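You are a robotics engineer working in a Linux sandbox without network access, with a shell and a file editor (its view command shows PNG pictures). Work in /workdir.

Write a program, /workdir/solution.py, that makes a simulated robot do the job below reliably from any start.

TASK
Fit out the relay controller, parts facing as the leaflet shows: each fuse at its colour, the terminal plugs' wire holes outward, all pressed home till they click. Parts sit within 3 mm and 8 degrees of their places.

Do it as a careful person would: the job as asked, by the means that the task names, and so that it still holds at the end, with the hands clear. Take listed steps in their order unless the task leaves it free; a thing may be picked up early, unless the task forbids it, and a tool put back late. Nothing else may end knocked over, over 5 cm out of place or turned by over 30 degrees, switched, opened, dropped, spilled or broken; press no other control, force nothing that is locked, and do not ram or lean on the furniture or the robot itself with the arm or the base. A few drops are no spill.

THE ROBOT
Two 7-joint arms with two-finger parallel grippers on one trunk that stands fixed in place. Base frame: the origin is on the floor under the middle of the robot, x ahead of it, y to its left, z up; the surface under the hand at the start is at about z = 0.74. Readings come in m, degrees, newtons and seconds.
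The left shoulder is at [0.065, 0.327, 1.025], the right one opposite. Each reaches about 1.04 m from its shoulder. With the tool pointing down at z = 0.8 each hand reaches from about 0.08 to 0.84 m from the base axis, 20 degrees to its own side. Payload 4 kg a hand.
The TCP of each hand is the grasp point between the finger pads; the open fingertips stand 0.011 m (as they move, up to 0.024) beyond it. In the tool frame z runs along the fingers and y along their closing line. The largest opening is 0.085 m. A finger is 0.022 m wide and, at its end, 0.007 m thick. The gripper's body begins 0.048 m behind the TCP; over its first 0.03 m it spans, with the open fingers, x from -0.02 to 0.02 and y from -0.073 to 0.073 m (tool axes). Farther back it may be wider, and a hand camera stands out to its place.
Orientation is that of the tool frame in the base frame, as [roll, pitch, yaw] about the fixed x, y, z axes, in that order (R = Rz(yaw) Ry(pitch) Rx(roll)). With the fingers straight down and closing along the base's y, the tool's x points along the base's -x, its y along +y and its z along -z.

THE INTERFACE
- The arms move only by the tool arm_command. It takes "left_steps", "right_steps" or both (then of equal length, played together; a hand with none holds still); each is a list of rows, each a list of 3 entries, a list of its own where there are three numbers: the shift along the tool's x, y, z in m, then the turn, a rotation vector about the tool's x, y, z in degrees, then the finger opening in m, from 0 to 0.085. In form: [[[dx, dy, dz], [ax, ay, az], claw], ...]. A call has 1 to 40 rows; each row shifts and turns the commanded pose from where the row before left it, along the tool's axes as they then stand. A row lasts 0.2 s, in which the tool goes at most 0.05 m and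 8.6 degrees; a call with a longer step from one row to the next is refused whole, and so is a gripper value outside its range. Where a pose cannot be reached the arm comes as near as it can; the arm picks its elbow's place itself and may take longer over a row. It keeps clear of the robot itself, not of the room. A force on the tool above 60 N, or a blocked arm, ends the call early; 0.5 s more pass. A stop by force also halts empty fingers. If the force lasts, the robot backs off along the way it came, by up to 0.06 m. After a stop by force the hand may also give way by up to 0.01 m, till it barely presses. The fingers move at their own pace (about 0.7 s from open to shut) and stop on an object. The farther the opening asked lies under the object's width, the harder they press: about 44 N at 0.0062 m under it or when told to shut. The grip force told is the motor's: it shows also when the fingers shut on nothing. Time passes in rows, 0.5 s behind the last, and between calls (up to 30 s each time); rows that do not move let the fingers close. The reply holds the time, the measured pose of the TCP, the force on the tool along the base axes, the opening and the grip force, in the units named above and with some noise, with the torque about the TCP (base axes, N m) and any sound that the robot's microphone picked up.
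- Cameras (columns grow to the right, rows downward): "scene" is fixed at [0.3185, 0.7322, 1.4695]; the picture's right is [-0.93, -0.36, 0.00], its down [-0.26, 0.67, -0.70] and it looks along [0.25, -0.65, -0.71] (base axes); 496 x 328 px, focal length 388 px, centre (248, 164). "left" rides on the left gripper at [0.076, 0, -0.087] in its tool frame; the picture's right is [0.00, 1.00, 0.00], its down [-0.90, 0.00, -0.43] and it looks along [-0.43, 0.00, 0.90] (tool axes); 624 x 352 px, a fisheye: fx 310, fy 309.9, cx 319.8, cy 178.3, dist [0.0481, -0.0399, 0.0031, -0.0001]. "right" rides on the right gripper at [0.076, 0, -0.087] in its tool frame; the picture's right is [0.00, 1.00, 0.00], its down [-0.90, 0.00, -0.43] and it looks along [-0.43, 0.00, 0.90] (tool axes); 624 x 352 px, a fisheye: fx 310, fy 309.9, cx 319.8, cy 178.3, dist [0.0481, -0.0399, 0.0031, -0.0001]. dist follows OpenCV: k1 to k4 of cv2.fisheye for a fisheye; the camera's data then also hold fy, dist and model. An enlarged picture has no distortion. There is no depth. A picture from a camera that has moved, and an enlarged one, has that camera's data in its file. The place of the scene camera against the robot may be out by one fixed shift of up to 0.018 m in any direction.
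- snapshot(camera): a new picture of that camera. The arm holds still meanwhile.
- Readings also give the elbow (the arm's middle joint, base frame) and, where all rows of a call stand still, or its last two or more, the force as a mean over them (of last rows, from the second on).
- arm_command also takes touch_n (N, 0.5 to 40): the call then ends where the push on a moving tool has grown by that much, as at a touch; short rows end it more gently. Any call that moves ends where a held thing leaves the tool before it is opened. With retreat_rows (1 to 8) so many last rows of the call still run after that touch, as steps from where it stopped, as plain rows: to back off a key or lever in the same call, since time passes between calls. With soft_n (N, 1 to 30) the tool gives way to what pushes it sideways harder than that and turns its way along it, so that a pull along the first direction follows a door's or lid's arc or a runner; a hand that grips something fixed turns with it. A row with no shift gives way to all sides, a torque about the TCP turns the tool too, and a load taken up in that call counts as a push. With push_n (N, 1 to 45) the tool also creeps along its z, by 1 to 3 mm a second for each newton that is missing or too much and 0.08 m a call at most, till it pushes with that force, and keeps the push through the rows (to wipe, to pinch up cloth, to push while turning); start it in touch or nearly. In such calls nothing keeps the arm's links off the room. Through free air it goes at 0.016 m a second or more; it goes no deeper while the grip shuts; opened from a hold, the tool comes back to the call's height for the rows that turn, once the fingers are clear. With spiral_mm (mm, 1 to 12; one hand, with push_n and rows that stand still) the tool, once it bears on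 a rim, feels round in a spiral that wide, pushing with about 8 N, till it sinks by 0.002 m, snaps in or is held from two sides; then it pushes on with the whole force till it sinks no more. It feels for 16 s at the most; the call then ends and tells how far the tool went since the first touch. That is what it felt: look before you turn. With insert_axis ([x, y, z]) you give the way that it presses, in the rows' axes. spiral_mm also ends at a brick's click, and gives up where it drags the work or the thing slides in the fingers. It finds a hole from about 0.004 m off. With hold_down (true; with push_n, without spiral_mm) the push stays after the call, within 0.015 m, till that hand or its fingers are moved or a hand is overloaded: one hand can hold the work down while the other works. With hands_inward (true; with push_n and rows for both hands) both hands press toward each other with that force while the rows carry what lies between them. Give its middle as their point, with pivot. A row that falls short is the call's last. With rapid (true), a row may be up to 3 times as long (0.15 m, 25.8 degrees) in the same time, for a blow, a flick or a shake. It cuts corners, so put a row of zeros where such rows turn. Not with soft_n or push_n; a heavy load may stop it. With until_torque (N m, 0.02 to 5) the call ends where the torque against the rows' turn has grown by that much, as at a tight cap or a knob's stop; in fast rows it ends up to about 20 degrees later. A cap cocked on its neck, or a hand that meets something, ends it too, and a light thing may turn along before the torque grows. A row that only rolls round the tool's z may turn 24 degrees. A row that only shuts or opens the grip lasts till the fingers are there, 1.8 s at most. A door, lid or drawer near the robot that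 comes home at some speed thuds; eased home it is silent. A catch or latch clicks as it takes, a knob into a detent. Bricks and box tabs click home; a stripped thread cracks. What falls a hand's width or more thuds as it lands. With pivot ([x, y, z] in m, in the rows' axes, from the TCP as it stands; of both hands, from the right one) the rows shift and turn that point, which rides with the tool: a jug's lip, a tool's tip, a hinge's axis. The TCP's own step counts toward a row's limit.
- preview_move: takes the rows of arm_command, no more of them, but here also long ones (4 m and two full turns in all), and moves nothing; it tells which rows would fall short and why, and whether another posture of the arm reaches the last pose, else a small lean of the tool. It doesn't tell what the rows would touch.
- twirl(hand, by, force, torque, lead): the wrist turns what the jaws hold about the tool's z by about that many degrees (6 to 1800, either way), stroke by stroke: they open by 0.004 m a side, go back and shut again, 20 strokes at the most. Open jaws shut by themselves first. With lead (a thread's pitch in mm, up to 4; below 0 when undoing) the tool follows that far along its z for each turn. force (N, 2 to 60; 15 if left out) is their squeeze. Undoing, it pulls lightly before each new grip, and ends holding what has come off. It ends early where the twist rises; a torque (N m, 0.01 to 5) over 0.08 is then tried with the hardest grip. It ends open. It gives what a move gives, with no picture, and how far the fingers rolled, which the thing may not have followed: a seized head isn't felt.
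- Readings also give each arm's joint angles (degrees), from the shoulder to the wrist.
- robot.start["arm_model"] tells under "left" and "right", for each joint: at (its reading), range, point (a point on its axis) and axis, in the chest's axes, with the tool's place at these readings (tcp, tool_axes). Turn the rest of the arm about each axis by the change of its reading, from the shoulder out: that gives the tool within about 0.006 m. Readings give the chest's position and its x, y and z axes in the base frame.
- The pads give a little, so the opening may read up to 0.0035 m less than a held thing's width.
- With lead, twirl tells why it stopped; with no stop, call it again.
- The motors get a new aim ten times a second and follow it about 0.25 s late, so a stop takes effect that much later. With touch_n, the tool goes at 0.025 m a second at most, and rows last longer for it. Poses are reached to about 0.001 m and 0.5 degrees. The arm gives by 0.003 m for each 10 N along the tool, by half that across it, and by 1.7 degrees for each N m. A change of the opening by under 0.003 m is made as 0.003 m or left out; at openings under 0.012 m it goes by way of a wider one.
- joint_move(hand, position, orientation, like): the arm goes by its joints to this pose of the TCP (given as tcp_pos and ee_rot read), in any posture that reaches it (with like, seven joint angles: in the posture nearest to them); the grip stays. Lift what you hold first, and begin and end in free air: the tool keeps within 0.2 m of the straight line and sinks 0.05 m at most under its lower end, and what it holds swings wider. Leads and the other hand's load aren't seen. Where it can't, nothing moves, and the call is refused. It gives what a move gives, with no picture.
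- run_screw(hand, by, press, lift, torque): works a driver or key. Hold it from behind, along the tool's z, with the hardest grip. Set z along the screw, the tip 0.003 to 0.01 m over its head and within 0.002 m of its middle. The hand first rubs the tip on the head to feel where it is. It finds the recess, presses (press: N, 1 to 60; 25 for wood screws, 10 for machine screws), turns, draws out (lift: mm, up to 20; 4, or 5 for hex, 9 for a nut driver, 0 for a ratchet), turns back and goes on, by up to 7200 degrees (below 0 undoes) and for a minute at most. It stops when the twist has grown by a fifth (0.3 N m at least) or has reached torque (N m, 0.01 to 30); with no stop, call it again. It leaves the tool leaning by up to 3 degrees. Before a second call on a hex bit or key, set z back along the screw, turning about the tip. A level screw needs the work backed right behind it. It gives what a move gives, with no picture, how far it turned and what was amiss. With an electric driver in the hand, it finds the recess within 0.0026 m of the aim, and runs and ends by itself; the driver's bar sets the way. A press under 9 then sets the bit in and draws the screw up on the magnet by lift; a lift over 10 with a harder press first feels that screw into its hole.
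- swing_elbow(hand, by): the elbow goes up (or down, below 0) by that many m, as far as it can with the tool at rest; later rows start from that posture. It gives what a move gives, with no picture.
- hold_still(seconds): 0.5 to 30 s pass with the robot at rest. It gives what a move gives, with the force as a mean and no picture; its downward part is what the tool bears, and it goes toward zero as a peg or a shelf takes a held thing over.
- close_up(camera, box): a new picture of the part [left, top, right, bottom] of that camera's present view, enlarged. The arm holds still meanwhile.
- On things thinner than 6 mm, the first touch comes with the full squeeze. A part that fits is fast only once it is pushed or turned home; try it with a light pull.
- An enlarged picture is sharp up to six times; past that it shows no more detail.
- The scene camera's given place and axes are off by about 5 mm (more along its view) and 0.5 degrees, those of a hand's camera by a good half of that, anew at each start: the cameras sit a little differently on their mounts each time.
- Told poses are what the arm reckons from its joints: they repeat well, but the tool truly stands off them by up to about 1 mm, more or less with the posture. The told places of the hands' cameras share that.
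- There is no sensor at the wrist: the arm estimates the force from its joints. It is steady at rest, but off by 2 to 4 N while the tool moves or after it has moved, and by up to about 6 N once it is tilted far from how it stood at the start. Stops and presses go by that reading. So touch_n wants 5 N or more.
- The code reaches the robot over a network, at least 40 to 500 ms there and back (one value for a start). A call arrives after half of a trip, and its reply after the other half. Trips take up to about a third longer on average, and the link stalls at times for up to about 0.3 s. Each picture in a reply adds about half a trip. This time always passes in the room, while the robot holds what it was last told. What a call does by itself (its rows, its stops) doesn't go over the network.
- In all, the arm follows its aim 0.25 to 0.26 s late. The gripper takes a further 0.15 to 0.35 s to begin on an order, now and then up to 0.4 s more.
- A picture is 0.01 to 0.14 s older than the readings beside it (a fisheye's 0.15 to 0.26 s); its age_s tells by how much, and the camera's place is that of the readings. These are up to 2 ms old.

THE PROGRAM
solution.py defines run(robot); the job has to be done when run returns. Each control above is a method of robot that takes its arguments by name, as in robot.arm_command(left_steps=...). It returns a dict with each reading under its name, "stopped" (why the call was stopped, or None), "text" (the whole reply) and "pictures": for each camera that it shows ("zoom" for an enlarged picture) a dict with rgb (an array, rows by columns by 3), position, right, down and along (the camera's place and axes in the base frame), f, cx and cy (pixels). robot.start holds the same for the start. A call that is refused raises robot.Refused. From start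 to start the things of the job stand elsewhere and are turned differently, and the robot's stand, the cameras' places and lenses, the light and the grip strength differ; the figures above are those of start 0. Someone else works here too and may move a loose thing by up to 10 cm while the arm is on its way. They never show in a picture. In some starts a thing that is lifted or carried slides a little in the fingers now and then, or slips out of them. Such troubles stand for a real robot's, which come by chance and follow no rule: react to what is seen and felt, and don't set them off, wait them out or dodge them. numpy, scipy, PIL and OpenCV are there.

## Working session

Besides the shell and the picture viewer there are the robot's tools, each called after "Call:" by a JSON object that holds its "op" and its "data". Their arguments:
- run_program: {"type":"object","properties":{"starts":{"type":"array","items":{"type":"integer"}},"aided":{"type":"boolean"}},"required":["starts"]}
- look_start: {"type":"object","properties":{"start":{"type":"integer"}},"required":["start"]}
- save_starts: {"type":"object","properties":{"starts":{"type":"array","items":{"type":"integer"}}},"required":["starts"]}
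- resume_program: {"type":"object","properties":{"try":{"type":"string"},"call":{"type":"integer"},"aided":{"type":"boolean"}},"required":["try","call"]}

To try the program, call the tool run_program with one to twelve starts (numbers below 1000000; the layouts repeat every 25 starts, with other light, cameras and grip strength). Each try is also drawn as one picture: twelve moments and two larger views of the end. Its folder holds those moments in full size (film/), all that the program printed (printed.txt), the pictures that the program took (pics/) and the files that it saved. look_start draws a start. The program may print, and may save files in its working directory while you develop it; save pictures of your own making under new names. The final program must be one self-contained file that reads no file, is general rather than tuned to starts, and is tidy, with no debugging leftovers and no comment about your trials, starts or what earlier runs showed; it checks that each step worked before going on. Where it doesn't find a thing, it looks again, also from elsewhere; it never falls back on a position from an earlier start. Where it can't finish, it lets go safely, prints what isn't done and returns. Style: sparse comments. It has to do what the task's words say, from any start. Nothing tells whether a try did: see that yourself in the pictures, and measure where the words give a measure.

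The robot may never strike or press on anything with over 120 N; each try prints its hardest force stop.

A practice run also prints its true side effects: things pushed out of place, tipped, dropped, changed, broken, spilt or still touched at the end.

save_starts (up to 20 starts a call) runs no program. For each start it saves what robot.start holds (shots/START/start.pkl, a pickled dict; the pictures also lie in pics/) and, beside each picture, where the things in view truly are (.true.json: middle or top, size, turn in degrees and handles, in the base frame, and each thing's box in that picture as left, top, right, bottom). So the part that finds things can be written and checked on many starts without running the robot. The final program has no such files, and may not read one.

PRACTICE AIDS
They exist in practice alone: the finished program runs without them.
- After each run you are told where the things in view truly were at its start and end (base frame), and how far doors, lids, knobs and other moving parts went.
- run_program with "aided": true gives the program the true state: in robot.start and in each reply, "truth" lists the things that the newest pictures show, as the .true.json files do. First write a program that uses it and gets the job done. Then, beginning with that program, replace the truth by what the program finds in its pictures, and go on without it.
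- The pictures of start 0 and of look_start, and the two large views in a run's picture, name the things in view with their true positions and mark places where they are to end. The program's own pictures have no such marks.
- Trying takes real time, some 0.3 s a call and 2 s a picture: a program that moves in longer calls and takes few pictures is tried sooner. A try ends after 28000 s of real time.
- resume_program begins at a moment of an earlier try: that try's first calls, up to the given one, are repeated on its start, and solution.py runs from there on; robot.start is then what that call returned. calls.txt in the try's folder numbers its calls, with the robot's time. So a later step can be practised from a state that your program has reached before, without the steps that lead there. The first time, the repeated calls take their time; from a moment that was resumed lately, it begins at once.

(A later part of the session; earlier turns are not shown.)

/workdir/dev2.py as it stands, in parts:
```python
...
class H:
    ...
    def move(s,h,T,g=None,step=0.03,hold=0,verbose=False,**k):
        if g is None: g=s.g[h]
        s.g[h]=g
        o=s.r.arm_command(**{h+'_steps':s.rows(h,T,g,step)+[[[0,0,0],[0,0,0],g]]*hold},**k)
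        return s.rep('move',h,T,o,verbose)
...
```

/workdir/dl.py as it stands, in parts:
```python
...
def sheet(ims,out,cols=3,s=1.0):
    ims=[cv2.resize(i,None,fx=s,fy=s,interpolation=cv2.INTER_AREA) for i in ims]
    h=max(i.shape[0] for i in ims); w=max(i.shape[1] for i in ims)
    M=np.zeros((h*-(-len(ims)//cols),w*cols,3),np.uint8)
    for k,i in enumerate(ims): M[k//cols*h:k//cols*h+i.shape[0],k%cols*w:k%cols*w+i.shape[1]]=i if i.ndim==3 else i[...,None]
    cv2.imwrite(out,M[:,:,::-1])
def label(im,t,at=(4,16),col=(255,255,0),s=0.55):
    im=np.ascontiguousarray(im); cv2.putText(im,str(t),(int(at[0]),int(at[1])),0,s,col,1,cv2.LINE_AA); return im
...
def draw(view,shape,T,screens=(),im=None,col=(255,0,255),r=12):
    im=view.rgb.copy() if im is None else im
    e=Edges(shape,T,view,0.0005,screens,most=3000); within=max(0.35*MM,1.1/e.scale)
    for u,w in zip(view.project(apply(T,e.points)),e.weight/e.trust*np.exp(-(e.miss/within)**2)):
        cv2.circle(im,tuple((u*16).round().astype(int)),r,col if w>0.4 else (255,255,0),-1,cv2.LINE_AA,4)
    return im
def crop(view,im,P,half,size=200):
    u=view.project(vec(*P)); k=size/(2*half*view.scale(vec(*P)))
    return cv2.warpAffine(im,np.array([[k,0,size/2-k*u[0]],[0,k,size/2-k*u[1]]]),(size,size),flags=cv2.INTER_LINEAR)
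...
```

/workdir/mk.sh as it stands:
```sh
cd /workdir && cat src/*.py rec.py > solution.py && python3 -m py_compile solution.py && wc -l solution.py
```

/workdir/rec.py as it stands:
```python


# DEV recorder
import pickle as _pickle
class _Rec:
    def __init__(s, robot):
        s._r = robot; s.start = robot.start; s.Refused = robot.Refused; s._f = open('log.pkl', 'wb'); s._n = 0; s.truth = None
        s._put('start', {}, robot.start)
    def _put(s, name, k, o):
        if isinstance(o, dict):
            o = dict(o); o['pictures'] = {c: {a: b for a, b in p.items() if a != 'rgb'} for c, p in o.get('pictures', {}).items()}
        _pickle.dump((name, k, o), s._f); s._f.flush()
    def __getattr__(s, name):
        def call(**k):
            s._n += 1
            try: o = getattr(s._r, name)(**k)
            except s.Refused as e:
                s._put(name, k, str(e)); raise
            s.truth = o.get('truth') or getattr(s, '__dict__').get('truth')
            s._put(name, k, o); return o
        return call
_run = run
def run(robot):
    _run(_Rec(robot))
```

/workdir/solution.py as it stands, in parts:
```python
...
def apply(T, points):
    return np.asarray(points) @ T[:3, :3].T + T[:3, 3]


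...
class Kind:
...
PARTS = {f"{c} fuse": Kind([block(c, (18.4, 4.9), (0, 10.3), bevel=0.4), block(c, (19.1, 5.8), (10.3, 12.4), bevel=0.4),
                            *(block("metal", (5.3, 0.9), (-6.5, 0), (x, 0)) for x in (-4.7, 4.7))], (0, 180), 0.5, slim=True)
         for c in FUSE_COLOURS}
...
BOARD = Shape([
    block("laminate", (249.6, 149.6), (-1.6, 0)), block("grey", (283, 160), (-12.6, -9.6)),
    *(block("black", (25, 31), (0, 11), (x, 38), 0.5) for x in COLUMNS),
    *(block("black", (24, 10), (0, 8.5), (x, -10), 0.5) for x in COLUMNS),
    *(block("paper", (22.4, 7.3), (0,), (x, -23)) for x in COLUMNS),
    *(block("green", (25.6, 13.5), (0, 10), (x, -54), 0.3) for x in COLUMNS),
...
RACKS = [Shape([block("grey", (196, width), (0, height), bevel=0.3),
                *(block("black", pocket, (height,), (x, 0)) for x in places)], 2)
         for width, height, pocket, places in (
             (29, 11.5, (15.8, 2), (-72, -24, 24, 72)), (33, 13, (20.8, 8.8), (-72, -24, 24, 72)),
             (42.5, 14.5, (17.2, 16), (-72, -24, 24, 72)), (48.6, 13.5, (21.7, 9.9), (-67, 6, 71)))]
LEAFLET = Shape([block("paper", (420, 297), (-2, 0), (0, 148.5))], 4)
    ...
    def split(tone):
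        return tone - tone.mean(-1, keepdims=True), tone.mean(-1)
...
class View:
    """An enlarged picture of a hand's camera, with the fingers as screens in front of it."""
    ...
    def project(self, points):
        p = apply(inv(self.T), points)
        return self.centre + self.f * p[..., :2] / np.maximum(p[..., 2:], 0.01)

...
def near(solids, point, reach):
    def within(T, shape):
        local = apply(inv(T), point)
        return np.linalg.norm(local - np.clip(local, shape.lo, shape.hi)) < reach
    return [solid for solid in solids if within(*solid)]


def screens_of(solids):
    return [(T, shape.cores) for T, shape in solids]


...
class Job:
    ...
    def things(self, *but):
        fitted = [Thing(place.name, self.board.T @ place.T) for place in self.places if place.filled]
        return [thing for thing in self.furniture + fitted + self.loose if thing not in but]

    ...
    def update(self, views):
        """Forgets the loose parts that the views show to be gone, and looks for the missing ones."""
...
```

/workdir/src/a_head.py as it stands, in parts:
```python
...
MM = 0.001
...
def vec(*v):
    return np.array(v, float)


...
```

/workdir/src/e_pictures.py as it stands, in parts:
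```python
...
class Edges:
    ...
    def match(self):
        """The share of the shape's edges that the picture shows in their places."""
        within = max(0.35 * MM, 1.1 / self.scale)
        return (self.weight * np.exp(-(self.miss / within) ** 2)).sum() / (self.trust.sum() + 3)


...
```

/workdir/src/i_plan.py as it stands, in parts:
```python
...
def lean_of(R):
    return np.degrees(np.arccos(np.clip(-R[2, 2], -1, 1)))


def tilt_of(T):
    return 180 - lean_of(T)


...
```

```bash
cd /workdir && for s in 1 3 6 10; do echo "== $s"; grep -E "TROUBLE|NO WAY|REFUSED|SURVEY|started" runs/021_start$s/trace.txt | cut -c8-100 | sed -E 's/\[[^]]*\]//; s/[0-9.]+ err.*//' | sort | uniq -c | sort -rn | head -12; done; grep -n -m1 -A42 "yellow fuse ->" runs/021_start3/trace.txt | cut -d- -f2- | cut -c1-150
```

```text
== 1
     14 REFUSED joint_move it found no way there; nothing moved
      8 TROUBLE Trouble the green fuse is not where it was
      5 TROUBLE Slipped the part left the fingers
      4 SURVEY 6 13 missing 
      3 TROUBLE Trouble the fingers did not close on the green fuse
      3  started 
      2 green fuse NO WAY  tilt 97
      1 green fuse NO WAY  tilt 91
      1 green fuse NO WAY  tilt 60
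      1 green fuse NO WAY  tilt 59
      1 green fuse NO WAY  tilt 14
      1 TROUBLE Trouble the radio module does not sit right in the fingers
== 3
      3 TROUBLE Trouble the yellow fuse does not sit right in the fingers
      2 TROUBLE Trouble the fingers did not close on the green fuse
      2  started 
      1 TROUBLE Trouble the yellow fuse does not sink
      1 TROUBLE Trouble the relay does not click
      1 TROUBLE Trouble the part does not enter its socket
      1 SURVEY 6 16 missing 
== 6
     12 REFUSED joint_move it found no way there; nothing moved
      4 TROUBLE Trouble the fingers did not close on the blue fuse
      4  started 
      3 TROUBLE Trouble the fingers did not close on the green fuse
      1 yellow fuse NO WAY  tilt 21
      1 yellow fuse NO WAY  tilt 19
      1 blue fuse NO WAY  tilt 26
      1 blue fuse NO WAY  tilt 25
      1 TROUBLE Trouble the yellow fuse does not stand in its socket
      1 TROUBLE Trouble the part does not enter its socket
      1 TROUBLE Trouble the hand did not get there
      1 TROUBLE Trouble the fingers did not close on the yellow fuse
== 10
      8 TROUBLE Trouble the control module does not come away
      3 TROUBLE Trouble the fingers did not close on the red fuse
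      3 TROUBLE Slipped the part left the fingers
      2 TROUBLE Trouble the green fuse does not sit right in the fingers
      2 TROUBLE Trouble the fingers met something on the way
      2  started 
      1 SURVEY 6 16 missing 
      1 REFUSED joint_move it found no way there; nothing moved
> seat left [0.63 0.16 0.74] tilt 87 lean 47>40 w 19 cost 10.6
 220.9  locate 1.44 1.15 0.08 err [ 0.4 -0.5  0.6] tilt 87/87 yaw 115/-65.0
 224.1  locate 1.62 0.75 0.37 err [-0.3 -0.9  0.6] tilt 88/87 yaw -65/-65.0
 231.9  gripped 19.2 of 19.1 [-0.02  0.67 -0.44] [1.1 0.9 2.2] 31.9
 249.2  held 0.4 [-0.11  0.01 -0.05] 0.0 err [-0.6 -0.2  0.9] tilt 0/0 yaw 90/90.0
 249.2  board 0.71 [0.73 0.25 0.04] 752.68 -89.94
 252.6  held 0.16 [ 0.1  -0.04  0.05] 0.02 err [-0.  -0.2  1.1] tilt 0/0 yaw 90/90.0
 252.6 TROUBLE Trouble the yellow fuse does not sit right in the fingers
 261.3  down [0.31 0.11 0.03]
 289.8 search []
 289.8 yellow fuse -> seat right [ 0.4  -0.14  0.75] tilt 0 lean 0>0 w 6 cost 1.0
 305.9  locate 1.51 6.91 87.35 err [ 0.5 -0.2  0.6] tilt 87/87 yaw -91/90.0
 305.9  other plan (0.017478645026197066, 100.05921823349979)
 305.9 yellow fuse -> seat right [ 0.4  -0.14  0.74] tilt 87 lean 47>40 w 19 cost 7.4
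 322.1  locate 1.54 1.37 0.32 err [-0.8  0.3  0.6] tilt 87/87 yaw 89/90.0
 325.1  locate 1.55 0.2 0.38 err [-0.7  0.5  0.5] tilt 87/87 yaw 90/90.0
 332.5  gripped 19.2 of 19.1 [ 0.27 -0.26  0.26] [-3.  -1.2  3.5] 31.7
 335.5   vias 1
 342.9   (stiff fit 0.1 0.19 0.0 )
 342.9  held 0.38 [-1.07  0.12  0.47] 3.63 err [ 1.7  0.1 -0.4] tilt 4/0 yaw 90/90.0
 342.9 TROUBLE Trouble the yellow fuse does not sit right in the fingers
 350.6  down [-0.13  0.7  -0.85]
 381.9 search []
 381.9 yellow fuse -> seat left [0.4  0.18 0.75] tilt 0 lean 0>0 w 6 cost 1.0
 389.2  locate 1.62 7.52 87.77 err [-1.  -0.4  0.6] tilt 88/87 yaw -90/90.0
 389.2  other plan (0.02137239441215883, 108.2827728888435)
 399.5 yellow fuse -> seat right [0.4  0.18 0.74] tilt 88 lean 68>20 w 19 cost 6.7
 401.1   vias 1
 409.2  locate 1.54 3.2 0.29 err [2.1 0.1 0.6] tilt 88/87 yaw 90/90.0
 412.4  locate 1.51 0.48 0.89 err [ 2.5 -0.1  0.6] tilt 87/87 yaw -89/90.0
 419.5  gripped 18.7 of 19.1 [0.11 0.02 0.16] [-2.7  0.  -1.3] 31.4
 422.6   vias 1
 431.7   (stiff fit 0.39 0.09 0.01 )
 431.7  held 1.11 [-2.32  0.12 -0.97] 0.01 err [-1.   0.3 -1.7] tilt 0/1 yaw 90/90.0
 431.7  board 0.46 [ 0.16 -0.53 -0.16] 752.52 -90.37
 434.9   (stiff fit 1.14 0.1 0.02 )
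 434.9  held 1.14 [-0.33  0.02  0.24] 0.02 err [-2.   0.2 -2.2] tilt 0/1 yaw 89/89.0
 434.9  board 0.48 [-0.07  0.03 -0.03] 752.49 -90.35
 439.8    bear 5 [-0.2 -0.3 -0.1] [-2.7  0.6  4.9]
 441.0    bear 11 [-0.3 -0.3 -0.1] [-1.8  0.5  8.8]
 441.0   peck [ 0.33 -0.21 -1.16] 0.1 0.0
 445.1    bear 5 [-0.4 -0.3  0. ] [-0.9  0.7  5.7]
 446.3    bear 11 [-0.4 -0.4  0. ] [0.5 0.2 9.4]
```

```bash
cd /workdir && cat > hooks.py <<'EOF'
def _hooks(path):
    import pickle
    f=open(path,'wb')
    def put(job,part,**k):
        k.update(name=part.name,t=job.link.readings['time'],things=[(t.name if t.name!='rack' else RACKS.index(t.shape),t.T) for t in job.things(part)]); pickle.dump(k,f); f.flush()
    vi=View.__init__
    def init(self,picture,*a):
        vi(self,picture,*a); self.rec=dict(pic={x:y for x,y in picture.items() if x!='rgb'},args=[np.copy(x) for x in a],truth=JOB.link.robot.truth); JOB.last=self
    View.__init__=init
    ch,lo,sh,gr=Job.check_hold,Job.locate,Job.shown_on_board,Job.grasp
    def check_hold(job,part,view,*a):
        held=job.arm.held
        try: return ch(job,part,view,*a)
        finally: put(job,part,what='held',held=held,new=job.arm.held,view=view.rec)
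    def locate(job,part,sights):
        T=part.T
        try: return lo(job,part,sights)
        finally: put(job,part,what='locate',T=T,new=part.T,placed=part.placed,views=[s.view.rec for s in sights])
    def shown(job,part,*a):
        try: return sh(job,part,*a)
        finally: put(job,part,what='shown',new=part.T,view=JOB.last.rec)
    def grasp(job,part,move):
        put(job,part,what='grasp',new=part.T,tips=move.tips,width=move.width,way=move.way,view=JOB.last.rec); return gr(job,part,move)
    Job.check_hold,Job.locate,Job.shown_on_board,Job.grasp=check_hold,locate,shown,grasp
EOF
python3 - <<'EOF'
s=open('/workdir/rec.py').read()
s=s.replace("s._n = 0;","s._n = 0; s._k = 0;").replace("            s.truth = o.get","            for p in o.get('pictures', {}).values(): p['k'] = s._k; s._k += 1\n            s.truth = o.get").replace("    _run(_Rec(robot))","    _hooks('fits.pkl'); _run(_Rec(robot))")
open('/workdir/rec.py','w').write(s)
EOF
echo 'cd /workdir && cat src/*.py hooks.py rec.py > solution.py && python3 -m py_compile solution.py && wc -l solution.py' > mk.sh
cat > replay.py <<'EOF'
import sys,glob,pickle,os,numpy as np,cv2
d=glob.glob('/workdir/runs/'+sys.argv[1])[0]
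G={}; exec(open('/workdir/dl.py').read(),G); L=G['readlog'](d,False)
os.makedirs('/tmp/rp'+sys.argv[1],exist_ok=True); os.chdir('/tmp/rp'+sys.argv[1])
def load(o):
    o=dict(o); o['pictures']={c:dict(p,rgb=cv2.imread(p['file'])[:,:,::-1].copy()) for c,p in o['pictures'].items()}; return o
class R:
    class Refused(Exception): pass
    def __init__(s): s.start=load(L[0][2]); s.i=0; s.truth=None
    def __getattr__(s,name):
        def call(**k):
            s.i+=1; n,kk,o=L[s.i]; assert n==name,(s.i,n,name)
            if not isinstance(o,dict): raise R.Refused(o)
            s.truth=o.get('truth') or s.truth
            return load(o)
        return call
S={'__name__':'sol'}; exec(compile(open(d+'/solution.py').read(),'sol','exec'),S); exec(open('/workdir/hooks.py').read(),S)
S['_hooks'](d+'/fits.pkl'); S['_run'](R())
EOF
cat >> dl.py <<'EOF'
def trace(*w): print('    ',*[np.round(x,2) if isinstance(x,(float,np.ndarray)) else x for x in w])
def fits(run):
    d=glob.glob('/workdir/runs/'+run)[0]; f=open(d+'/fits.pkl','rb'); F=[]
    files=[x for x in sorted(glob.glob(d+'/pics/*.png'),key=lambda x:int(os.path.basename(x).split('_')[0])) if not os.path.basename(x).startswith('000')]
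    while True:
        try: F.append(pickle.load(f))
        except EOFError: return F
        F[-1]['run']=os.path.basename(d)
        for v in F[-1].get('views') or [F[-1]['view']]:
            if 'file' not in v['pic']: v['pic']['file']=files[v['pic']['k']]
def mkview(vd):
    p=dict(vd['pic']); p['rgb']=cv2.imread(p['file'])[:,:,::-1].copy()
    a=vd['args']; v=View(p,a[0],a[1],a[2],float(a[3])); v.truth=vd['truth']; return v
def solids_of(things):
    return [(T, RACKS[n] if isinstance(n,int) else BOARD if n=='board' else LEAFLET if n=='leaflet' else PARTS[n].shape) for n,T in things]
def tile(f,size=300,wide=1.5):
    v=mkview(f['view'] if 'view' in f else f['views'][0]); k=PARTS[f['name']]
    T=v.tool@(f['new'] if f['new'] is not None else f['held']) if f['what']=='held' else f['new']
    im=draw(v,k.shape,T,screens_of(near(solids_of(f['things']),T[:3,3],0.05)) if f['what']!='held' else (),r=9)
    if f['what']=='grasp':
        tool=T@f['tips']
        for s in (1,-1):
            P=apply(tool,np.array([(x,s*f['width']/2,z) for x,z in((-.011,-.02),(-.011,0),(.011,0),(.011,-.02))])); cv2.polylines(im,[v.project(P).round().astype(np.int32)],False,(0,255,255),1,cv2.LINE_AA)
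    return label(crop(v,im,apply(T,k.shape.middle),k.shape.reach*wide,size),f"{f['run'][9:]} {f['what']} {f['t']:.0f}")
EOF
cat > sh.py <<'EOF'
# sh.py wide run:name:t0:t1:whats ...
exec(open('/workdir/dl.py').read())
ims=[]
for a in sys.argv[2:]:
    run,name,t0,t1,what=a.split(':')
    ims+=[tile(f,300,float(sys.argv[1])) for f in fits(run) if name in f['name'] and float(t0)<=f['t']<=float(t1) and f['what'][0] in what]
print(len(ims)); sheet(ims[:25],'v/s.png',5)
EOF
(python3 replay.py 021_start3; python3 replay.py 021_start1) > /tmp/a.log 2>&1 & (python3 replay.py 021_start6; python3 replay.py 021_start10) > /tmp/b.log 2>&1; wait; tail -3 /tmp/a.log /tmp/b.log
```

```text
tail: option used in invalid context -- 3
```

```bash
cd /workdir && cat > tr.sh <<'EOF'
# tr.sh run t0 t1 [exclude regex]
awk -v a=$2 -v b=$3 '$1>=a && $1<=b' runs/$1/trace.txt | grep -vE "${4:-bear|board|vias|stiff}" | sed -E 's/  +/ /g; s/\[ /[/g' | cut -c1-${W:-120}
EOF
bash tr.sh 021_start3 436 800 "bear|board|vias|stiff|locate"
```

```text
 441.0 peck [0.33 -0.21 -1.16] 0.1 0.0
 446.3 peck [-0.68 0.68 -0.96] 0.0 0.0
 451.9 peck [2.13 -0.1 -2.76] 0.5 0.6
 453.9 TROUBLE Trouble the yellow fuse does not sink
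 462.8 down [-0.35 0.52 -1.39]
 478.7 search []
 478.7 yellow fuse -> seat right [0.4 -0.02 0.75] tilt 0 lean 0>0 w 6 cost 1.0
 494.9 other plan (0.023244769709036533, 100.35639728266466)
 494.9 yellow fuse -> seat right [0.41 -0.02 0.74] tilt 87 lean 47>40 w 19 cost 7.5
 522.4 gripped 19.2 of 19.1 [0.27 0.27 0.35] [-2.2 -0.3 2. ] 32.2
 533.1 held 0.36 [-1.38 0.11 0.56] 3.82 err [1.4 0.1 -0.6] tilt 4/1 yaw 90/90.0
 533.1 TROUBLE Trouble the yellow fuse does not sit right in the fingers
 540.9 down [-0.44 0.32 -0.73]
 570.1 gone yellow fuse [0.4 0.18 0.75] -0.47956064
 570.1 found yellow fuse [0.4 0.18 0.74] err [-0.3 1. 0.6] tilt 88/87 yaw 90/90.0
 570.1 search []
 575.8 yellow fuse -> seat right [0.4 0.18 0.74] tilt 88 lean 68>20 w 19 cost 6.7
 595.9 gripped 18.7 of 19.1 [0.64 0.31 -0.24] [-3. 0.2 0.4] 32.0
 608.0 held 1.11 [-2.23 0.01 -1.03] 0.01 err [-1.4 0.3 -1.8] tilt 0/0 yaw 90/89.0
 611.2 held 1.15 [0. -0.05 0.07] 0.01 err [-0.9 0.5 -1.2] tilt 0/0 yaw 90/89.0
 617.3 peck [0.33 -0.08 -0.63] 0.0 0.0
 622.6 peck [-1.17 0.31 -0.83] 0.0 -0.1
 627.9 peck [2.13 0.04 -2.23] 1.0 0.4
 633.1 peck [0.32 0.62 -0.73] 0.0 -0.1
 638.5 peck [-0.97 -0.78 -0.73] 0.0 0.0
 643.8 peck [0.93 -0.37 -2.23] 0.3 0.0
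 649.1 peck [-2.28 0.61 -1.23] 0.0 0.0
 654.5 peck [-2.47 -0.49 -1.43] 0.0 0.0
 659.9 peck [1.42 0.63 -2.03] 0.2 0.0
 665.3 peck [0.02 1.82 -1.53] 0.0 -0.1
 670.6 peck [1.14 -1.77 -1.73] 0.4 0.0
 676.1 peck [-1.37 -0.09 -1.53] -0.2 0.0
 681.5 peck [3.43 -0.65 -1.93] 0.0 0.0
 686.9 peck [0.33 -0.68 -3.03] 0.6 0.5
 686.9 TROUBLE Trouble the part does not enter its socket
 696.4 down [-0.07 -0.1 -0.49]
 712.4 search []
 712.4 yellow fuse -> seat right [0.4 -0.14 0.75] tilt 0 lean 0>0 w 6 cost 1.0
 728.5 other plan (0.018372306321534852, 100.19146188929487)
 728.5 green fuse -> table 87 right [0.56 0.17 0.74] tilt 88 lean 2>3 w 19 cost 12.6
 749.9 gripped 0.0 of 18.9 [0.3 0.3 3.68] [-1.7 0.6 1.2] 25.9
 751.4 TROUBLE Trouble the fingers did not close on the green fuse
 765.2 gone green fuse [0.56 0.17 0.74] -1.0762641
 765.2 found green fuse [0.56 0.15 0.74] err [0.2 1.3 0.6] tilt 88/87 yaw -176/-175.0
 765.2 search []
 765.2 green fuse -> table 87 left [0.56 0.15 0.74] tilt 88 lean 2>3 w 19 cost 11.5
 795.6 gripped 0.0 of 19.1 [-0. -0.13 1.79] [-1.1 -0.8 3.8] 22.2
 796.9 TROUBLE Trouble the fingers did not close on the green fuse
```

```bash
cd /workdir && cat /tmp/a.log /tmp/b.log | tail -n 6; python3 sh.py 1.6 021_start3:yellow:240:620:hg 021_start3:green:700:830:g 021_start10:control:0:9999:g
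```

```text
Not fitted: yellow fuse
Not fitted: green fuse, plug
Not fitted: blue fuse, yellow fuse
Not fitted: red fuse, control module
23
```

View /workdir/v/s.png

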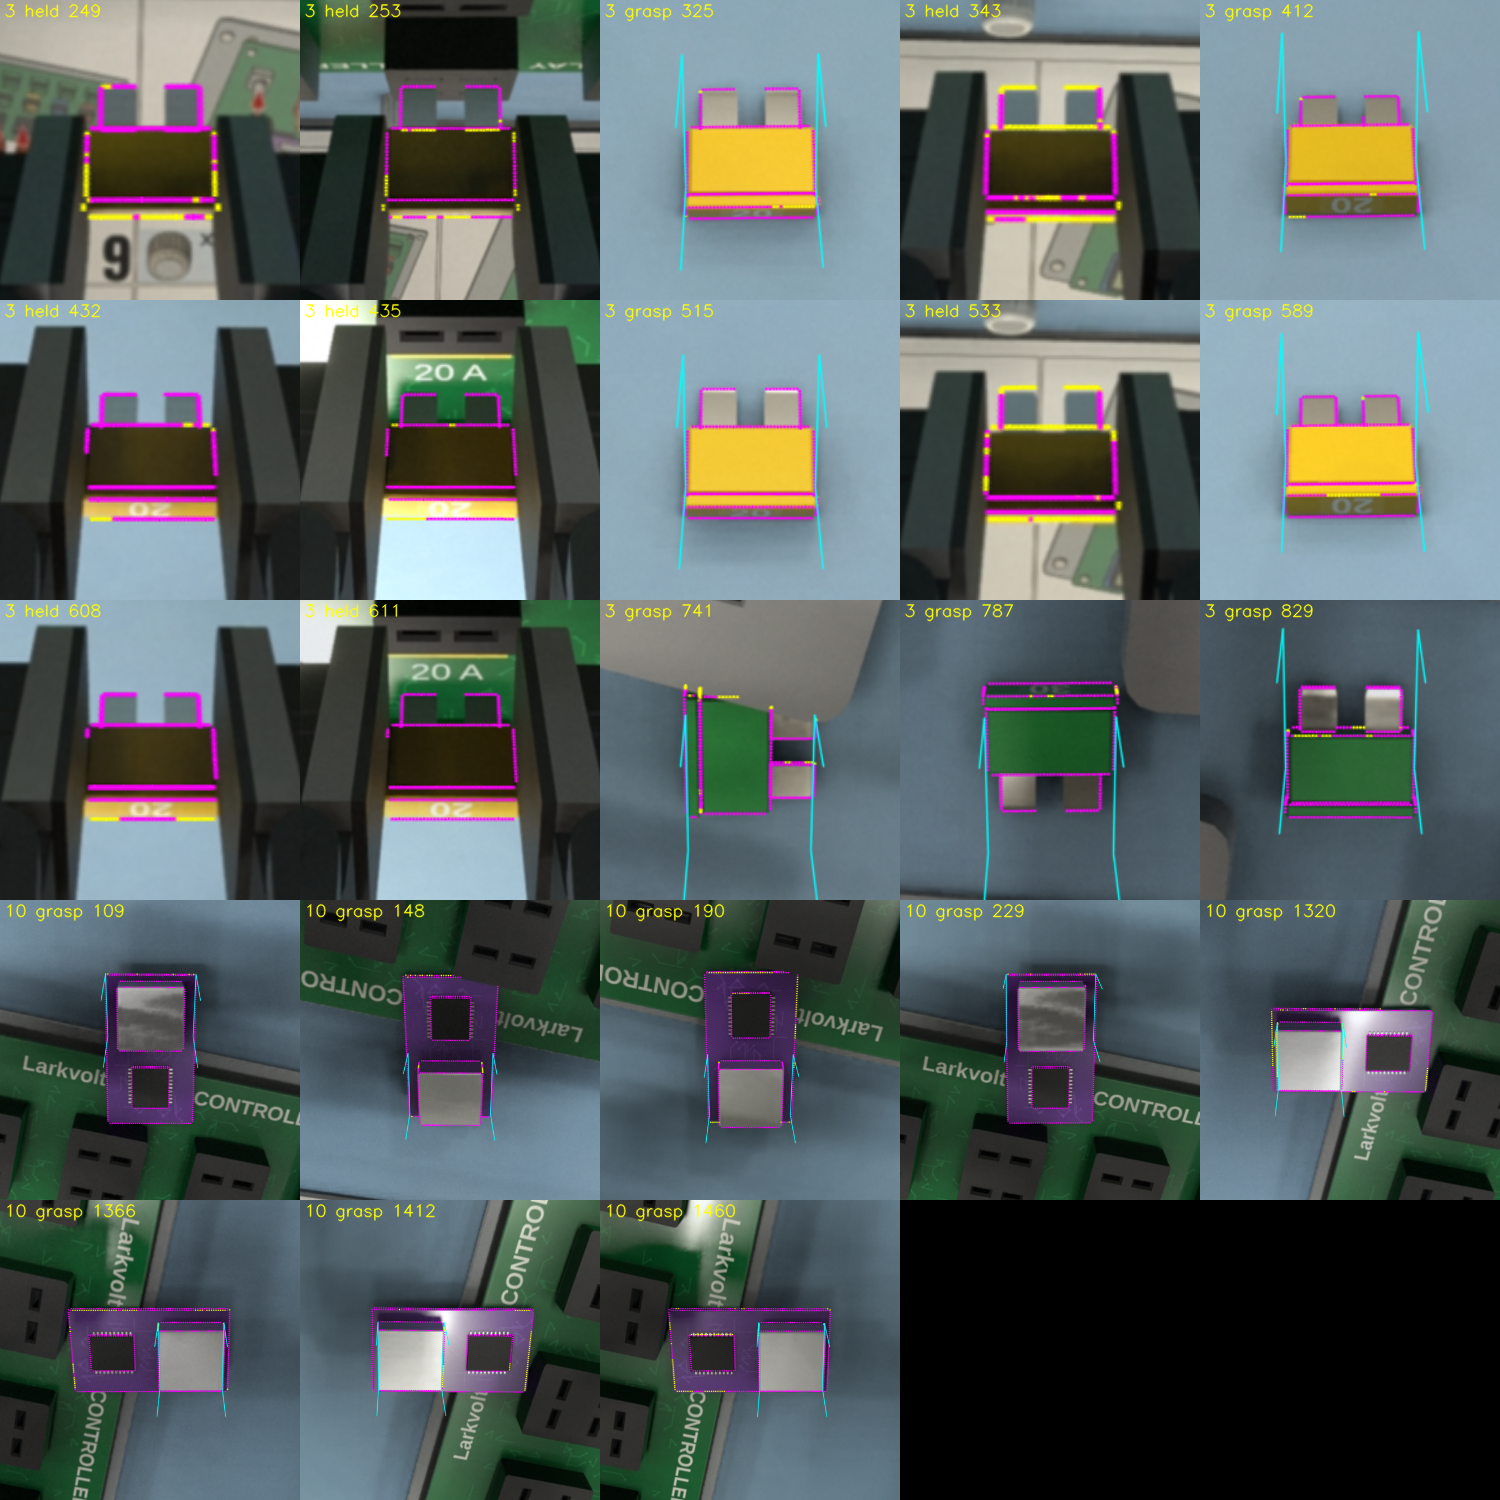

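```bash
cd /workdir && W=10 python3 lg.py 021_start10 109 126 control | cut -c1-200; W=10 python3 lg.py 021_start10 1320 1335 control | cut -c1-200 | tail -n 8;  W=10 python3 lg.py 021_start3 741 750 "green fuse" | cut -c1-200; W=10 python3 lg.py 021_start3 787 796 "green fuse" | cut -c1-200
```

```text
54 109.4 close_ r  065_zoom.png [641. -20. 754.] y-168.0 t1
55 112.3 arm_co r  n1 c37 p[646.8 -20.5 842.6] r[179.7  -7.1  12.4] F[-0.2  0.2 -1. ] w37.1
56 113.3 arm_co r  n1 c37 p[646.  -20.2 843.9] r[179.9  -8.3  12.4] F[0.9 1.  0.1] w37.1
57 116.9 arm_co r {'touch_n': 8} n14 c37 p[651.5 -19.5 773.1] r[179.9  -8.2  12.4] F[0.  0.3 0.8] w37.1
58 118.2 arm_co r  n1 c0 p[651.3 -19.2 773.7] r[179.9  -8.2  12.4] F[-0.1  1.5  0.7] w28.0
59 119.8 arm_co r {'touch_n': 12} n5 c0 p[651.3 -19.2 773.8] r[-180.    -8.2   12.4] F[0.2 2.4 0.1] w28.0 ST stopped in
60 121.5 arm_co r {'touch_n': 15} n5 c0 p[651.3 -19.2 773.8] r[-180.    -8.1   12.4] F[ 0.3  0.9 -0.1] w28.0 ST stopped in
61 122.5 arm_co r  n1 c0 p[651.3 -19.2 773.8] r[-180.    -8.2   12.4] F[0.9 3.6 0.5] w28.0
62 123.8 arm_co r  n1 c34 p[651.3 -19.2 773.8] r[179.8  -8.3  12.4] F[ 0.6  0.7 -0.2] w33.6
63 125.8 arm_co r  n6 c34 p[644.6 -19.8 843.3] r[179.8  -8.3  12.4] F[ 0.   1.2 -0.2] w33.6
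675 1322.7 arm_co r  n1 c30 p[653.2 -17.1 851.2] r[-179.9   -0.1  -77.9] F[-0.9  0.7 -1.1] w29.1
676 1323.7 arm_co r  n1 c30 p[653.4 -17.4 850.2] r[-179.9   -0.1  -77.9] F[-0.5  0.8 -0.5] w29.1
677 1327.4 arm_co r {'touch_n': 8} n14 c30 p[653.3 -16.8 780.2] r[-179.9   -0.1  -77.9] F[-0.5  1.3 -0.5] w29.1
678 1329.0 arm_co r  n1 c0 p[653.8 -16.7 780.4] r[-179.8   -0.1  -77.9] F[ 0.2  0.5 -0.1] w20.0
679 1330.6 arm_co r {'touch_n': 12} n5 c0 p[653.8 -16.7 780.4] r[-179.9   -0.2  -77.8] F[-0.5  0.3 -0.6] w20.0 ST stopped in
680 1332.4 arm_co r {'touch_n': 15} n5 c0 p[653.8 -16.7 780.4] r[-179.9   -0.1  -77.8] F[-0.7  0.9 -1.4] w20.0 ST stopped in
681 1333.4 arm_co r  n1 c0 p[653.8 -16.7 780.4] r[-179.9   -0.1  -77.8] F[-1.1  0.7 -1.6] w20.0
682 1334.8 arm_co r  n1 c26 p[653.4 -16.7 781. ] r[-179.6    0.2  -78.3] F[ 0.3 -0.4  0.1] w25.9
368 744.0 arm_co r  n1 c28 p[549.8 163.3 835.4] r[-177.6    0.1   14.1] F[-1.2  2.2  0.1] w28.9
369 744.9 arm_co r  n1 c28 p[551.3 163.7 835.6] r[-177.6    0.1   14.1] F[-0.6  0.5 -0.8] w28.9
370 748.3 arm_co r {'touch_n': 8} n14 c28 p[550.6 165.1 765. ] r[-177.6    0.1   14.1] F[-1.7 -0.8 -0.4] w28.9
371 749.9 arm_co r  n1 c0 p[551.3 165.9 769.2] r[-177.6    0.1   14.1] F[-1.7  0.6  1.2] w0.0 ST stopped in
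384 787.1 close_ l  429_zoom.png [557. 147. 742.] y-175.0 t87
385 790.1 arm_co l  n1 c28 p[558.1 139.  836.2] r[179.9  -2.4  94.8] F[-0.9 -0.5  1.5] w28.3
386 790.9 arm_co l  n1 c28 p[557.2 138.1 836. ] r[179.9  -2.4  95.3] F[-0.5 -0.1  1.1] w28.3
387 794.3 arm_co l {'touch_n': 8} n14 c28 p[557.6 140.4 765.8] r[179.9  -2.4  95.3] F[ 0.1 -0.3  1.2] w28.3
388 795.6 arm_co l  n1 c0 p[557.8 139.9 768. ] r[179.9  -2.4  95.3] F[-1.1 -0.8  3.8] w0.0
```

```bash
cd /workdir && cat > gs.py <<'EOF'
exec(open('/workdir/dl.py').read())
import re
for run in sys.argv[2:]:
  for d in sorted(glob.glob('runs/'+run)):
    tr=[l for l in open(d+'/trace.txt')]
    for f in fits(os.path.basename(d)):
        if f['what']!='grasp' or sys.argv[1] not in f['name']: continue
        nxt=[l for l in tr if re.match(r' *\d+\.\d ',l) and f['t']<float(l.split()[0])<f['t']+22 and ('gripped' in l or 'TROUBLE' in l)][:2]
        tips=f['new']@f['tips']; low=tips[2,3]-0.011*abs(tips[2,0])
        ax=np.abs(f['tips'][:3,1]).round(1); T=f['new']
        print(f['run'][9:],f"{f['t']:.0f} {f['name'][:6]} tilt {tilt_of(T):.0f} z {apply(T,PARTS[f['name']].shape.middle)[2]/MM:.1f} ax {ax} lean {lean_of(tips):.0f} low {low/MM-740:.1f}",'|',' '.join(re.sub(r' +',' ',' '.join(l.split()[2:]))[:36].replace('Trouble ','') for l in nxt))
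EOF
python3 gs.py fuse '021_*' | cut -c1-150; python3 - <<'EOF'
import json
for s in (10,14,19):
    for t in json.load(open(f'/workdir/shots/{s}/pics/000_scene.true.json'))['things']:
        if 'module' in t['name'] and t['centre'][2]>0.7505 and 'radio' not in t['name'] or 'radio' in t['name'] and t['centre'][2]>0.756 or 'board' in t['name']: print(s,t['name'],t['centre'],t['yaw'],t['tilt'])
EOF
```

```text
1 103 red fu tilt 88 z 742.6 ax [1. 0. 0.] lean 58 low 0.4 | 19.0 of 19.1 [ 0.31 -0.06 1.27] [ 0.
1 161 red fu tilt 0 z 768.0 ax [0. 1. 0.] lean 0 low 28.0 | 5.4 of 5.8 [-0.02 0.06 0.29] [-0.5 -
1 207 blue f tilt 87 z 742.5 ax [1. 0. 0.] lean 57 low 0.4 | 19.0 of 19.1 [-0.25 0.15 0.37] [ 3. 
1 271 blue f tilt 0 z 768.1 ax [0. 1. 0.] lean 0 low 28.1 | 5.4 of 5.8 [ 0.06 -0.24 -0.13] [ 0.3
1 313 yellow tilt 88 z 742.5 ax [0. 0. 1.] lean 2 low 1.0 | 13.6 of 18.9 [0.02 0.13 1.12] [0.7 0 the fingers did not close on
1 358 yellow tilt 88 z 742.6 ax [0. 0. 1.] lean 2 low 1.1 | 18.7 of 18.9 [ 0.12 -0.24 -0.22] [ 1 Slipped the part left the fingers
1 405 yellow tilt 87 z 742.6 ax [1. 0. 0.] lean 3 low 1.8 | 19.0 of 19.1 [-0.42 0.22 0.23] [2.1 
1 505 yellow tilt 87 z 742.5 ax [1. 0. 0.] lean 37 low 0.1 | 19.0 of 19.1 [-0.3 -0.13 -0.16] [ 1.
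1 565 yellow tilt 0 z 768.0 ax [0. 1. 0.] lean 0 low 28.0 | 5.4 of 5.8 [ 0.15 -0.21 0.06] [ 0.5 
1 608 green  tilt 88 z 742.6 ax [0. 0. 1.] lean 2 low 1.1 | 0.0 of 18.9 [ 0.74 -0.32 4.17] [ 1.3 the fingers did not close on
1 644 green  tilt 88 z 742.6 ax [0. 0. 1.] lean 2 low 1.1 | 0.0 of 18.9 [ 0.9 -0.21 3.7 ] [1.8 0 the fingers did not close on
1 681 green  tilt 88 z 742.6 ax [0. 0. 1.] lean 2 low 1.1 | 13.3 of 18.9 [ 0.28 -0.47 1.48] [2.1 the fingers did not close on
1 718 green  tilt 88 z 742.6 ax [0. 0. 1.] lean 2 low 1.1 | 18.7 of 18.9 [-0.18 -0.24 -0.22] [ 3
1 788 green  tilt 87 z 742.6 ax [1. 0. 0.] lean 67 low 0.8 | 18.7 of 19.1 [0.03 0.13 0.69] [ 1.4 
10 270 red fu tilt 87 z 742.6 ax [0. 0. 1.] lean 3 low 1.1 | 0.0 of 18.9 [ 1.04 -0.84 3.77] [-0.4 the fingers did not close on
10 310 red fu tilt 88 z 742.6 ax [0. 0. 1.] lean 2 low 1.1 | 13.1 of 18.9 [ 0.4 -0.35 1.99] [0.2  the fingers did not close on
10 377 red fu tilt 87 z 742.6 ax [0. 0. 1.] lean 3 low 1.1 | 0.0 of 18.9 [ 0.23 -0.32 0.57] [ 0.7 the fingers did not close on
10 407 blue f tilt 0 z 754.5 ax [0. 1. 0.] lean 0 low 15.5 | 5.6 of 5.8 [-0.21 0.28 0.32] [ 0.4 -
10 457 yellow tilt 88 z 742.6 ax [1. 0. 0.] lean 58 low 0.5 | 19.2 of 19.1 [-0.19 -0.22 0.75] [ 1.
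10 505 yellow tilt 0 z 768.0 ax [0. 1. 0.] lean 0 low 28.0 | 5.6 of 5.8 [-0.16 0.18 -0.03] [ 0.3 
10 532 green  tilt 0 z 754.5 ax [0. 1. 0.] lean 0 low 15.5 | 5.6 of 5.8 [-0.04 -0.16 -0.19] [ 0.6 the green fuse does not sit 
10 584 green  tilt 88 z 742.6 ax [1. 0. 0.] lean 48 low 0.2 | 19.2 of 19.1 [-0.14 -0.24 0.55] [0.1 the green fuse does not sit 
10 649 green  tilt 88 z 742.6 ax [1. 0. 0.] lean 68 low 0.8 | 18.9 of 19.1 [ 0.17 -0.36 -0.07] [-0
10 707 green  tilt 0 z 767.9 ax [0. 1. 0.] lean 0 low 27.9 | 5.6 of 5.8 [-0.2 -0.04 0.07] [-0.6 2
3 97 red fu tilt 0 z 754.4 ax [0. 1. 0.] lean 0 low 15.4 | 5.7 of 5.8 [ 0.05 -0.47 0.15] [-0.3 
3 142 blue f tilt 88 z 742.6 ax [1. 0. 0.] lean 48 low 0.3 | 19.2 of 19.1 [-0.2 0.28 0.13] [2.7 0
3 192 blue f tilt 0 z 768.1 ax [0. 1. 0.] lean 0 low 28.1 | 5.7 of 5.8 [-0.02 0.18 -0.12] [-0.4 
3 224 yellow tilt 88 z 742.6 ax [1. 0. 0.] lean 38 low 0.2 | 19.2 of 19.1 [-0.02 0.67 -0.44] [1.1
3 325 yellow tilt 87 z 742.5 ax [1. 0. 0.] lean 47 low 0.2 | 19.2 of 19.1 [ 0.27 -0.26 0.26] [-3. the yellow fuse does not sit
3 412 yellow tilt 87 z 742.6 ax [1. 0. 0.] lean 67 low 0.7 | 18.7 of 19.1 [0.11 0.02 0.16] [-2.7 
3 515 yellow tilt 88 z 742.6 ax [1. 0. 0.] lean 48 low 0.2 | 19.2 of 19.1 [0.27 0.27 0.35] [-2.2  the yellow fuse does not sit
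3 589 yellow tilt 87 z 742.5 ax [1. 0. 0.] lean 67 low 0.7 | 18.7 of 19.1 [ 0.64 0.31 -0.24] [-3.
3 741 green  tilt 88 z 742.6 ax [0. 0. 1.] lean 2 low 1.1 | 0.0 of 18.9 [0.3 0.3 3.68] [-1.7 0.6 the fingers did not close on
3 787 green  tilt 87 z 742.5 ax [1. 0. 0.] lean 3 low 1.3 | 0.0 of 19.1 [-0. -0.13 1.79] [-1.1 - the fingers did not close on
3 829 green  tilt 87 z 742.5 ax [1. 0. 0.] lean 7 low 1.1 | 18.5 of 19.1 [-0.34 0.43 -0.18] [ 0.
3 863 green  tilt 88 z 742.6 ax [1. 0. 0.] lean 68 low 0.7 | 18.7 of 19.1 [-0.46 -0.35 0.38] [ 0.
3 905 green  tilt 0 z 768.1 ax [0. 1. 0.] lean 0 low 28.1 | 5.7 of 5.8 [ 0.14 0.09 -0.18] [ 0.8 
6 78 red fu tilt 1 z 750.4 ax [0. 1. 0.] lean 9 low 13.6 | 5.5 of 5.8 [ 0.27 0.7 -0.51] [0.4 0.
6 193 blue f tilt 88 z 742.6 ax [0. 0. 1.] lean 2 low 1.1 | 0.0 of 18.9 [ 0.89 -0.33 3.88] [ 1.2 the fingers did not close on
6 224 blue f tilt 88 z 742.5 ax [0. 0. 1.] lean 2 low 1.0 | 0.0 of 18.9 [-0.02 0.17 0.41] [ 1.8  the fingers did not close on
6 256 blue f tilt 88 z 742.6 ax [0. 0. 1.] lean 2 low 1.1 | 12.9 of 18.9 [-0.26 -0.43 0.96] [ 0. the fingers did not close on
6 287 blue f tilt 88 z 742.6 ax [0. 0. 1.] lean 2 low 1.1 | 13.1 of 18.9 [0.41 0.18 1.78] [ 0.5  the fingers did not close on
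6 319 blue f tilt 88 z 742.6 ax [0. 0. 1.] lean 2 low 1.1 | 18.4 of 18.9 [-0.21 -0.25 -0.23] [ 1
6 360 blue f tilt 88 z 742.6 ax [1. 0. 0.] lean 68 low 0.8 | 18.9 of 19.1 [-0.19 -0.01 0.23] [ 1.
6 472 blue f tilt 88 z 742.6 ax [1. 0. 0.] lean 68 low 0.7 | 18.9 of 19.1 [-0.31 0.03 -0.04] [ 1.
6 550 blue f tilt 87 z 742.6 ax [1. 0. 0.] lean 37 low 0.2 | 19.1 of 19.1 [-0.37 -0.12 -0.04] [ 0
6 610 yellow tilt 88 z 742.6 ax [0. 0. 1.] lean 2 low 1.1 | 0.0 of 18.9 [1.17 1.05 6.89] [ 1. -0 the fingers did not close on
6 647 yellow tilt 88 z 742.6 ax [0. 0. 1.] lean 2 low 1.1 | 18.9 of 18.9 [ 0.18 -0.29 -0.43] [ 0
6 704 yellow tilt 88 z 742.6 ax [1. 0. 0.] lean 68 low 0.7 | 18.9 of 19.1 [-0.38 -0.1 0.56] [ 0.6
6 801 yellow tilt 33 z 754.3 ax [1. 0. 0.] lean 14 low 14.9 | 18.9 of 19.1 [-1.19 0.17 -0.3 ] [ 0.
6 947 yellow tilt 88 z 742.6 ax [1. 0. 0.] lean 58 low 0.5 | 19.1 of 19.1 [-0.49 -0.55 0.44] [2. 
6 1036 green  tilt 88 z 742.6 ax [0. 0. 1.] lean 2 low 1.1 | 0.0 of 18.9 [ 1.19 -1.3 5.58] [ 0.9  the fingers did not close on
6 1080 green  tilt 88 z 742.6 ax [0. 0. 1.] lean 2 low 1.1 | 0.0 of 18.9 [ 1.95 -1.15 4. ] [ 2.3  the fingers did not close on
6 1125 green  tilt 88 z 742.6 ax [0. 0. 1.] lean 2 low 1.1 | 0.0 of 18.9 [ 0.77 -0.62 3.88] [ 2.1 the fingers did not close on
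6 1160 green  tilt 88 z 742.6 ax [1. 0. 0.] lean 2 low 1.4 | 19.1 of 19.1 [-0.26 -0.25 0.28] [ 1.
6 1216 green  tilt 88 z 742.6 ax [1. 0. 0.] lean 68 low 0.7 | 18.9 of 19.1 [-0.17 -0.16 -0.14] [ 0
6 1270 green  tilt 0 z 768.0 ax [0. 1. 0.] lean 0 low 28.0 | 5.5 of 5.8 [ 0.4 -0.3 -0.25] [ 1.6 -
10 purple control module [0.641, -0.02, 0.754] -168.0 1
14 red radio module [0.619, -0.055, 0.759] -88.0 0
19 red radio module [0.639, -0.082, 0.759] -115.0 0
```

```bash
cd /workdir && grep -h camera runs/021_start*/trace.txt | cut -c8-; cat > hs.py <<'EOF'
exec(open('/workdir/dl.py').read())
def tru(name,T,truth):
    c=apply(T,PARTS[name].shape.middle)
    th=[t for t in truth if all(w in t['name'] for w in name.split()) and 'holder' not in t['name']]
    return vec(*min(th,key=lambda t:np.linalg.norm(t['centre']-c))['centre']) if th else c*np.nan
if __name__=='__main__':
  for run in sys.argv[1:]:
   for d in sorted(glob.glob('runs/'+run)):
    prev=None
    for f in fits(os.path.basename(d)):
        if f['what']=='grasp': g=f
        if f['what']=='held' and prev=='grasp' and f['new'] is not None and 'fuse' in f['name']:
            m=PARTS[f['name']].shape.middle; tool=f['view']['args'][2]; R=tool[:3,:3]
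            c=tru(f['name'],tool@f['new'],f['view']['truth']); gt=g['new']@g['tips']
            e0=(apply(g['new'],m)-tru(f['name'],g['new'],g['view']['truth']))@gt[:3,:3]
            side='L' if f['view']['args'][0][0]==side0 else 'R' if 0 else '' 
            print(f['run'][9:],f"{f['t']:.0f} shift {f['view']['args'][0][0]/MM:.1f} lean {lean_of(gt):.0f}>{lean_of(tool):.0f} hover",(e0/MM).round(1),'nominal',((apply(tool@f['held'],m)-c)@R/MM).round(1),'fit',((apply(tool@f['new'],m)-c)@R/MM).round(1),'at',apply(f['held'],m).round(4)*1000)
        prev=f['what']
EOF
sed -i "/side='L'/d" hs.py; python3 hs.py '021_*'
```

```text
camera left [ 0.42 -3.1  -2.7 ] 0.43
camera right [-0.82 -4.22 -3.24] 0.42
camera left [-4.3   1.12  3.6 ] 0.45
camera right [-0.2   0.12 -1.14] 0.46
camera left [-0.5   2.72  0.6 ] 0.32
camera right [-0.5  -2.08  0.  ] 0.38
camera left [-1.    1.32  9.66] 0.49
camera right [ 0.5 -1.9  0.9] 0.36
1 131 shift -0.8 lean 58>30 hover [ 0.1  1.3 -0.9] nominal [ 0.1 -0.7 -0. ] fit [-0.4 -0.8  0.7] at [-8.6  0.  26.5]
1 242 shift -0.8 lean 57>30 hover [ 0.2  0.9 -0.6] nominal [ 0.5  0.1 -0.6] fit [-0.3  0.1  0.1] at [-7.9  0.  26. ]
1 423 shift 0.4 lean 3>3 hover [-1.4 -0.6 -0.6] nominal [-2.6 -0.4 -0.5] fit [-2.2 -0.6  0.7] at [-6.  -0.  24.2]
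1 528 shift -0.8 lean 37>50 hover [-0.9  1.3  0. ] nominal [-0.1  0.9  0.3] fit [0.3 0.8 0.4] at [ 3.   0.  27.3]
1 747 shift 0.4 lean 2>3 hover [ 0.3 -0.9 -0.6] nominal [-0.  -1.5 -0.7] fit [-0.5 -1.8 -0. ] at [ 5.9  0.  22.8]
1 813 shift -0.8 lean 67>20 hover [ 0.6  0.7 -0. ] nominal [0.3 1.1 0.4] fit [-0.8  1.1  0.2] at [-9.7 -0.  24.6]
10 423 shift -4.3 lean 0>0 hover [-0.6 -1.2 -0.5] nominal [-1.4 -1.8 -0.7] fit [-0.9 -1.9 -0.2] at [ 0.3  0.  25.9]
10 477 shift -4.3 lean 58>30 hover [-0.2 -1.4 -1.4] nominal [-1.3 -0.  -0.9] fit [-1.2  0.1  0.5] at [-8.3  0.  26.1]
10 548 shift -4.3 lean 0>0 hover [-0.6 -1.5 -0.5] nominal [-1.2 -1.4  0.1] fit [-1.2 -1.4  0.1] at [-0.2  0.  25.4]
10 605 shift -0.2 lean 48>40 hover [ 0.2 -1.2 -0.6] nominal [ 0.3 -0.8 -0.9] fit [ 0.3 -0.8 -0.9] at [-6.5 -0.  26.7]
10 677 shift -0.2 lean 68>20 hover [1.  0.7 0.9] nominal [-0.7  0.9  1.2] fit [-1.7  0.9  1.3] at [-9.   0.  24.3]
3 111 shift -0.5 lean 0>0 hover [-0.1  0.6 -0.4] nominal [-0.2  0.7 -0.1] fit [-0.   0.8  0.1] at [-0.4  0.  25.8]
3 165 shift -0.5 lean 48>40 hover [ 0.4  0.3 -0.4] nominal [-0.5  0.1 -0.7] fit [-0.8  0.2  0.1] at [-5.8 -0.  26.8]
3 249 shift -0.5 lean 38>50 hover [-0.2  0.7 -0.9] nominal [-0.2 -0.2 -1. ] fit [-0.3 -0.2 -1.1] at [ 0.1 -0.  29.4]
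3 343 shift -0.5 lean 47>40 hover [0.9 0.5 0.2] nominal [ 0. -0.  1.] fit [ 0. -0.  1.] at [-6.   0.  26.8]
3 432 shift -0.5 lean 67>19 hover [1.5 0.2 2.1] nominal [ 1.9 -0.4  2.9] fit [-0.4 -0.3  1.9] at [-9.3  0.  24.4]
3 533 shift -0.5 lean 48>40 hover [ 0.6 -0.2 -0.1] nominal [0.7 0.  0.8] fit [0.7 0.  0.8] at [-6.1  0.  26.9]
3 608 shift -0.5 lean 67>20 hover [ 1.7 -0.5  2.6] nominal [ 1.5 -0.3  3.2] fit [-0.7 -0.3  2.1] at [-9.   0.  23.8]
3 843 shift -0.5 lean 7>7 hover [ 0.2  0.2 -0.5] nominal [-0.6  0.1 -0.4] fit [-1.1  0.1  1.4] at [-7.   0.  23.3]
3 880 shift -0.5 lean 68>20 hover [0.7 0.9 0.1] nominal [-0.9  0.4 -0.6] fit [-0.7  0.4 -0.1] at [-9.5  0.  24.1]
6 93 shift 0.5 lean 9>10 hover [-1.1  0.8  3.8] nominal [-2.3  0.9  4.7] fit [-2.7  0.7  4.5] at [ 3.5  0.  28.5]
6 335 shift -1.0 lean 2>2 hover [ 1.8  0.1 -0.6] nominal [ 3.2 -1.1 -0.2] fit [ 1.5 -0.9  0.4] at [ 4.6  0.  22.8]
6 376 shift -1.0 lean 68>20 hover [ 1.  -0.9  0.7] nominal [ 0.5 -0.6  0.1] fit [-0.5 -0.5  0.7] at [-9.2  0.  24.5]
6 498 shift -1.0 lean 68>20 hover [0.9 0.2 0.6] nominal [0.5 0.  1.1] fit [ 4.6  0.  -6.6] at [-8.8 -0.  24.8]
6 570 shift 0.5 lean 37>50 hover [1.6 0.  0.5] nominal [ 0.1 -0.7  1. ] fit [-0.7 -0.6  1.2] at [-0.2  0.  29.7]
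6 664 shift 0.5 lean 2>3 hover [ 0.2 -0.4 -0.6] nominal [-0.1 -0.1  0.2] fit [-0.4 -0.1  0.1] at [ 0.1  0.  22.6]
6 719 shift -1.0 lean 68>20 hover [ 0.7 -1.8  0.1] nominal [ 0.6 -0.1  0.2] fit [-0.1  0.   1.2] at [-9.7  0.  24.3]
6 822 shift 0.5 lean 14>20 hover [2.6 1.2 6.5] nominal [ 2.5 -0.1  6.3] fit [ 2.9 -0.2  5.2] at [-6.4  0.  25.9]
6 972 shift 0.5 lean 58>30 hover [ 0.4  1.  -0.5] nominal [-0.6 -0.4 -0.1] fit [-1.6 -0.3  0.9] at [-7.5 -0.  26.6]
6 1176 shift -1.0 lean 2>2 hover [ 1.9 -0.9 -0.5] nominal [ 2.6 -0.5  0.6] fit [ 0.8 -0.4  0.9] at [ 4.2  0.  24.2]
6 1236 shift 0.5 lean 68>20 hover [ 0.9 -0.5  0.6] nominal [-0.1 -0.6  1.8] fit [-1.3 -0.5  1.4] at [-8.8  0.  24.5]
```

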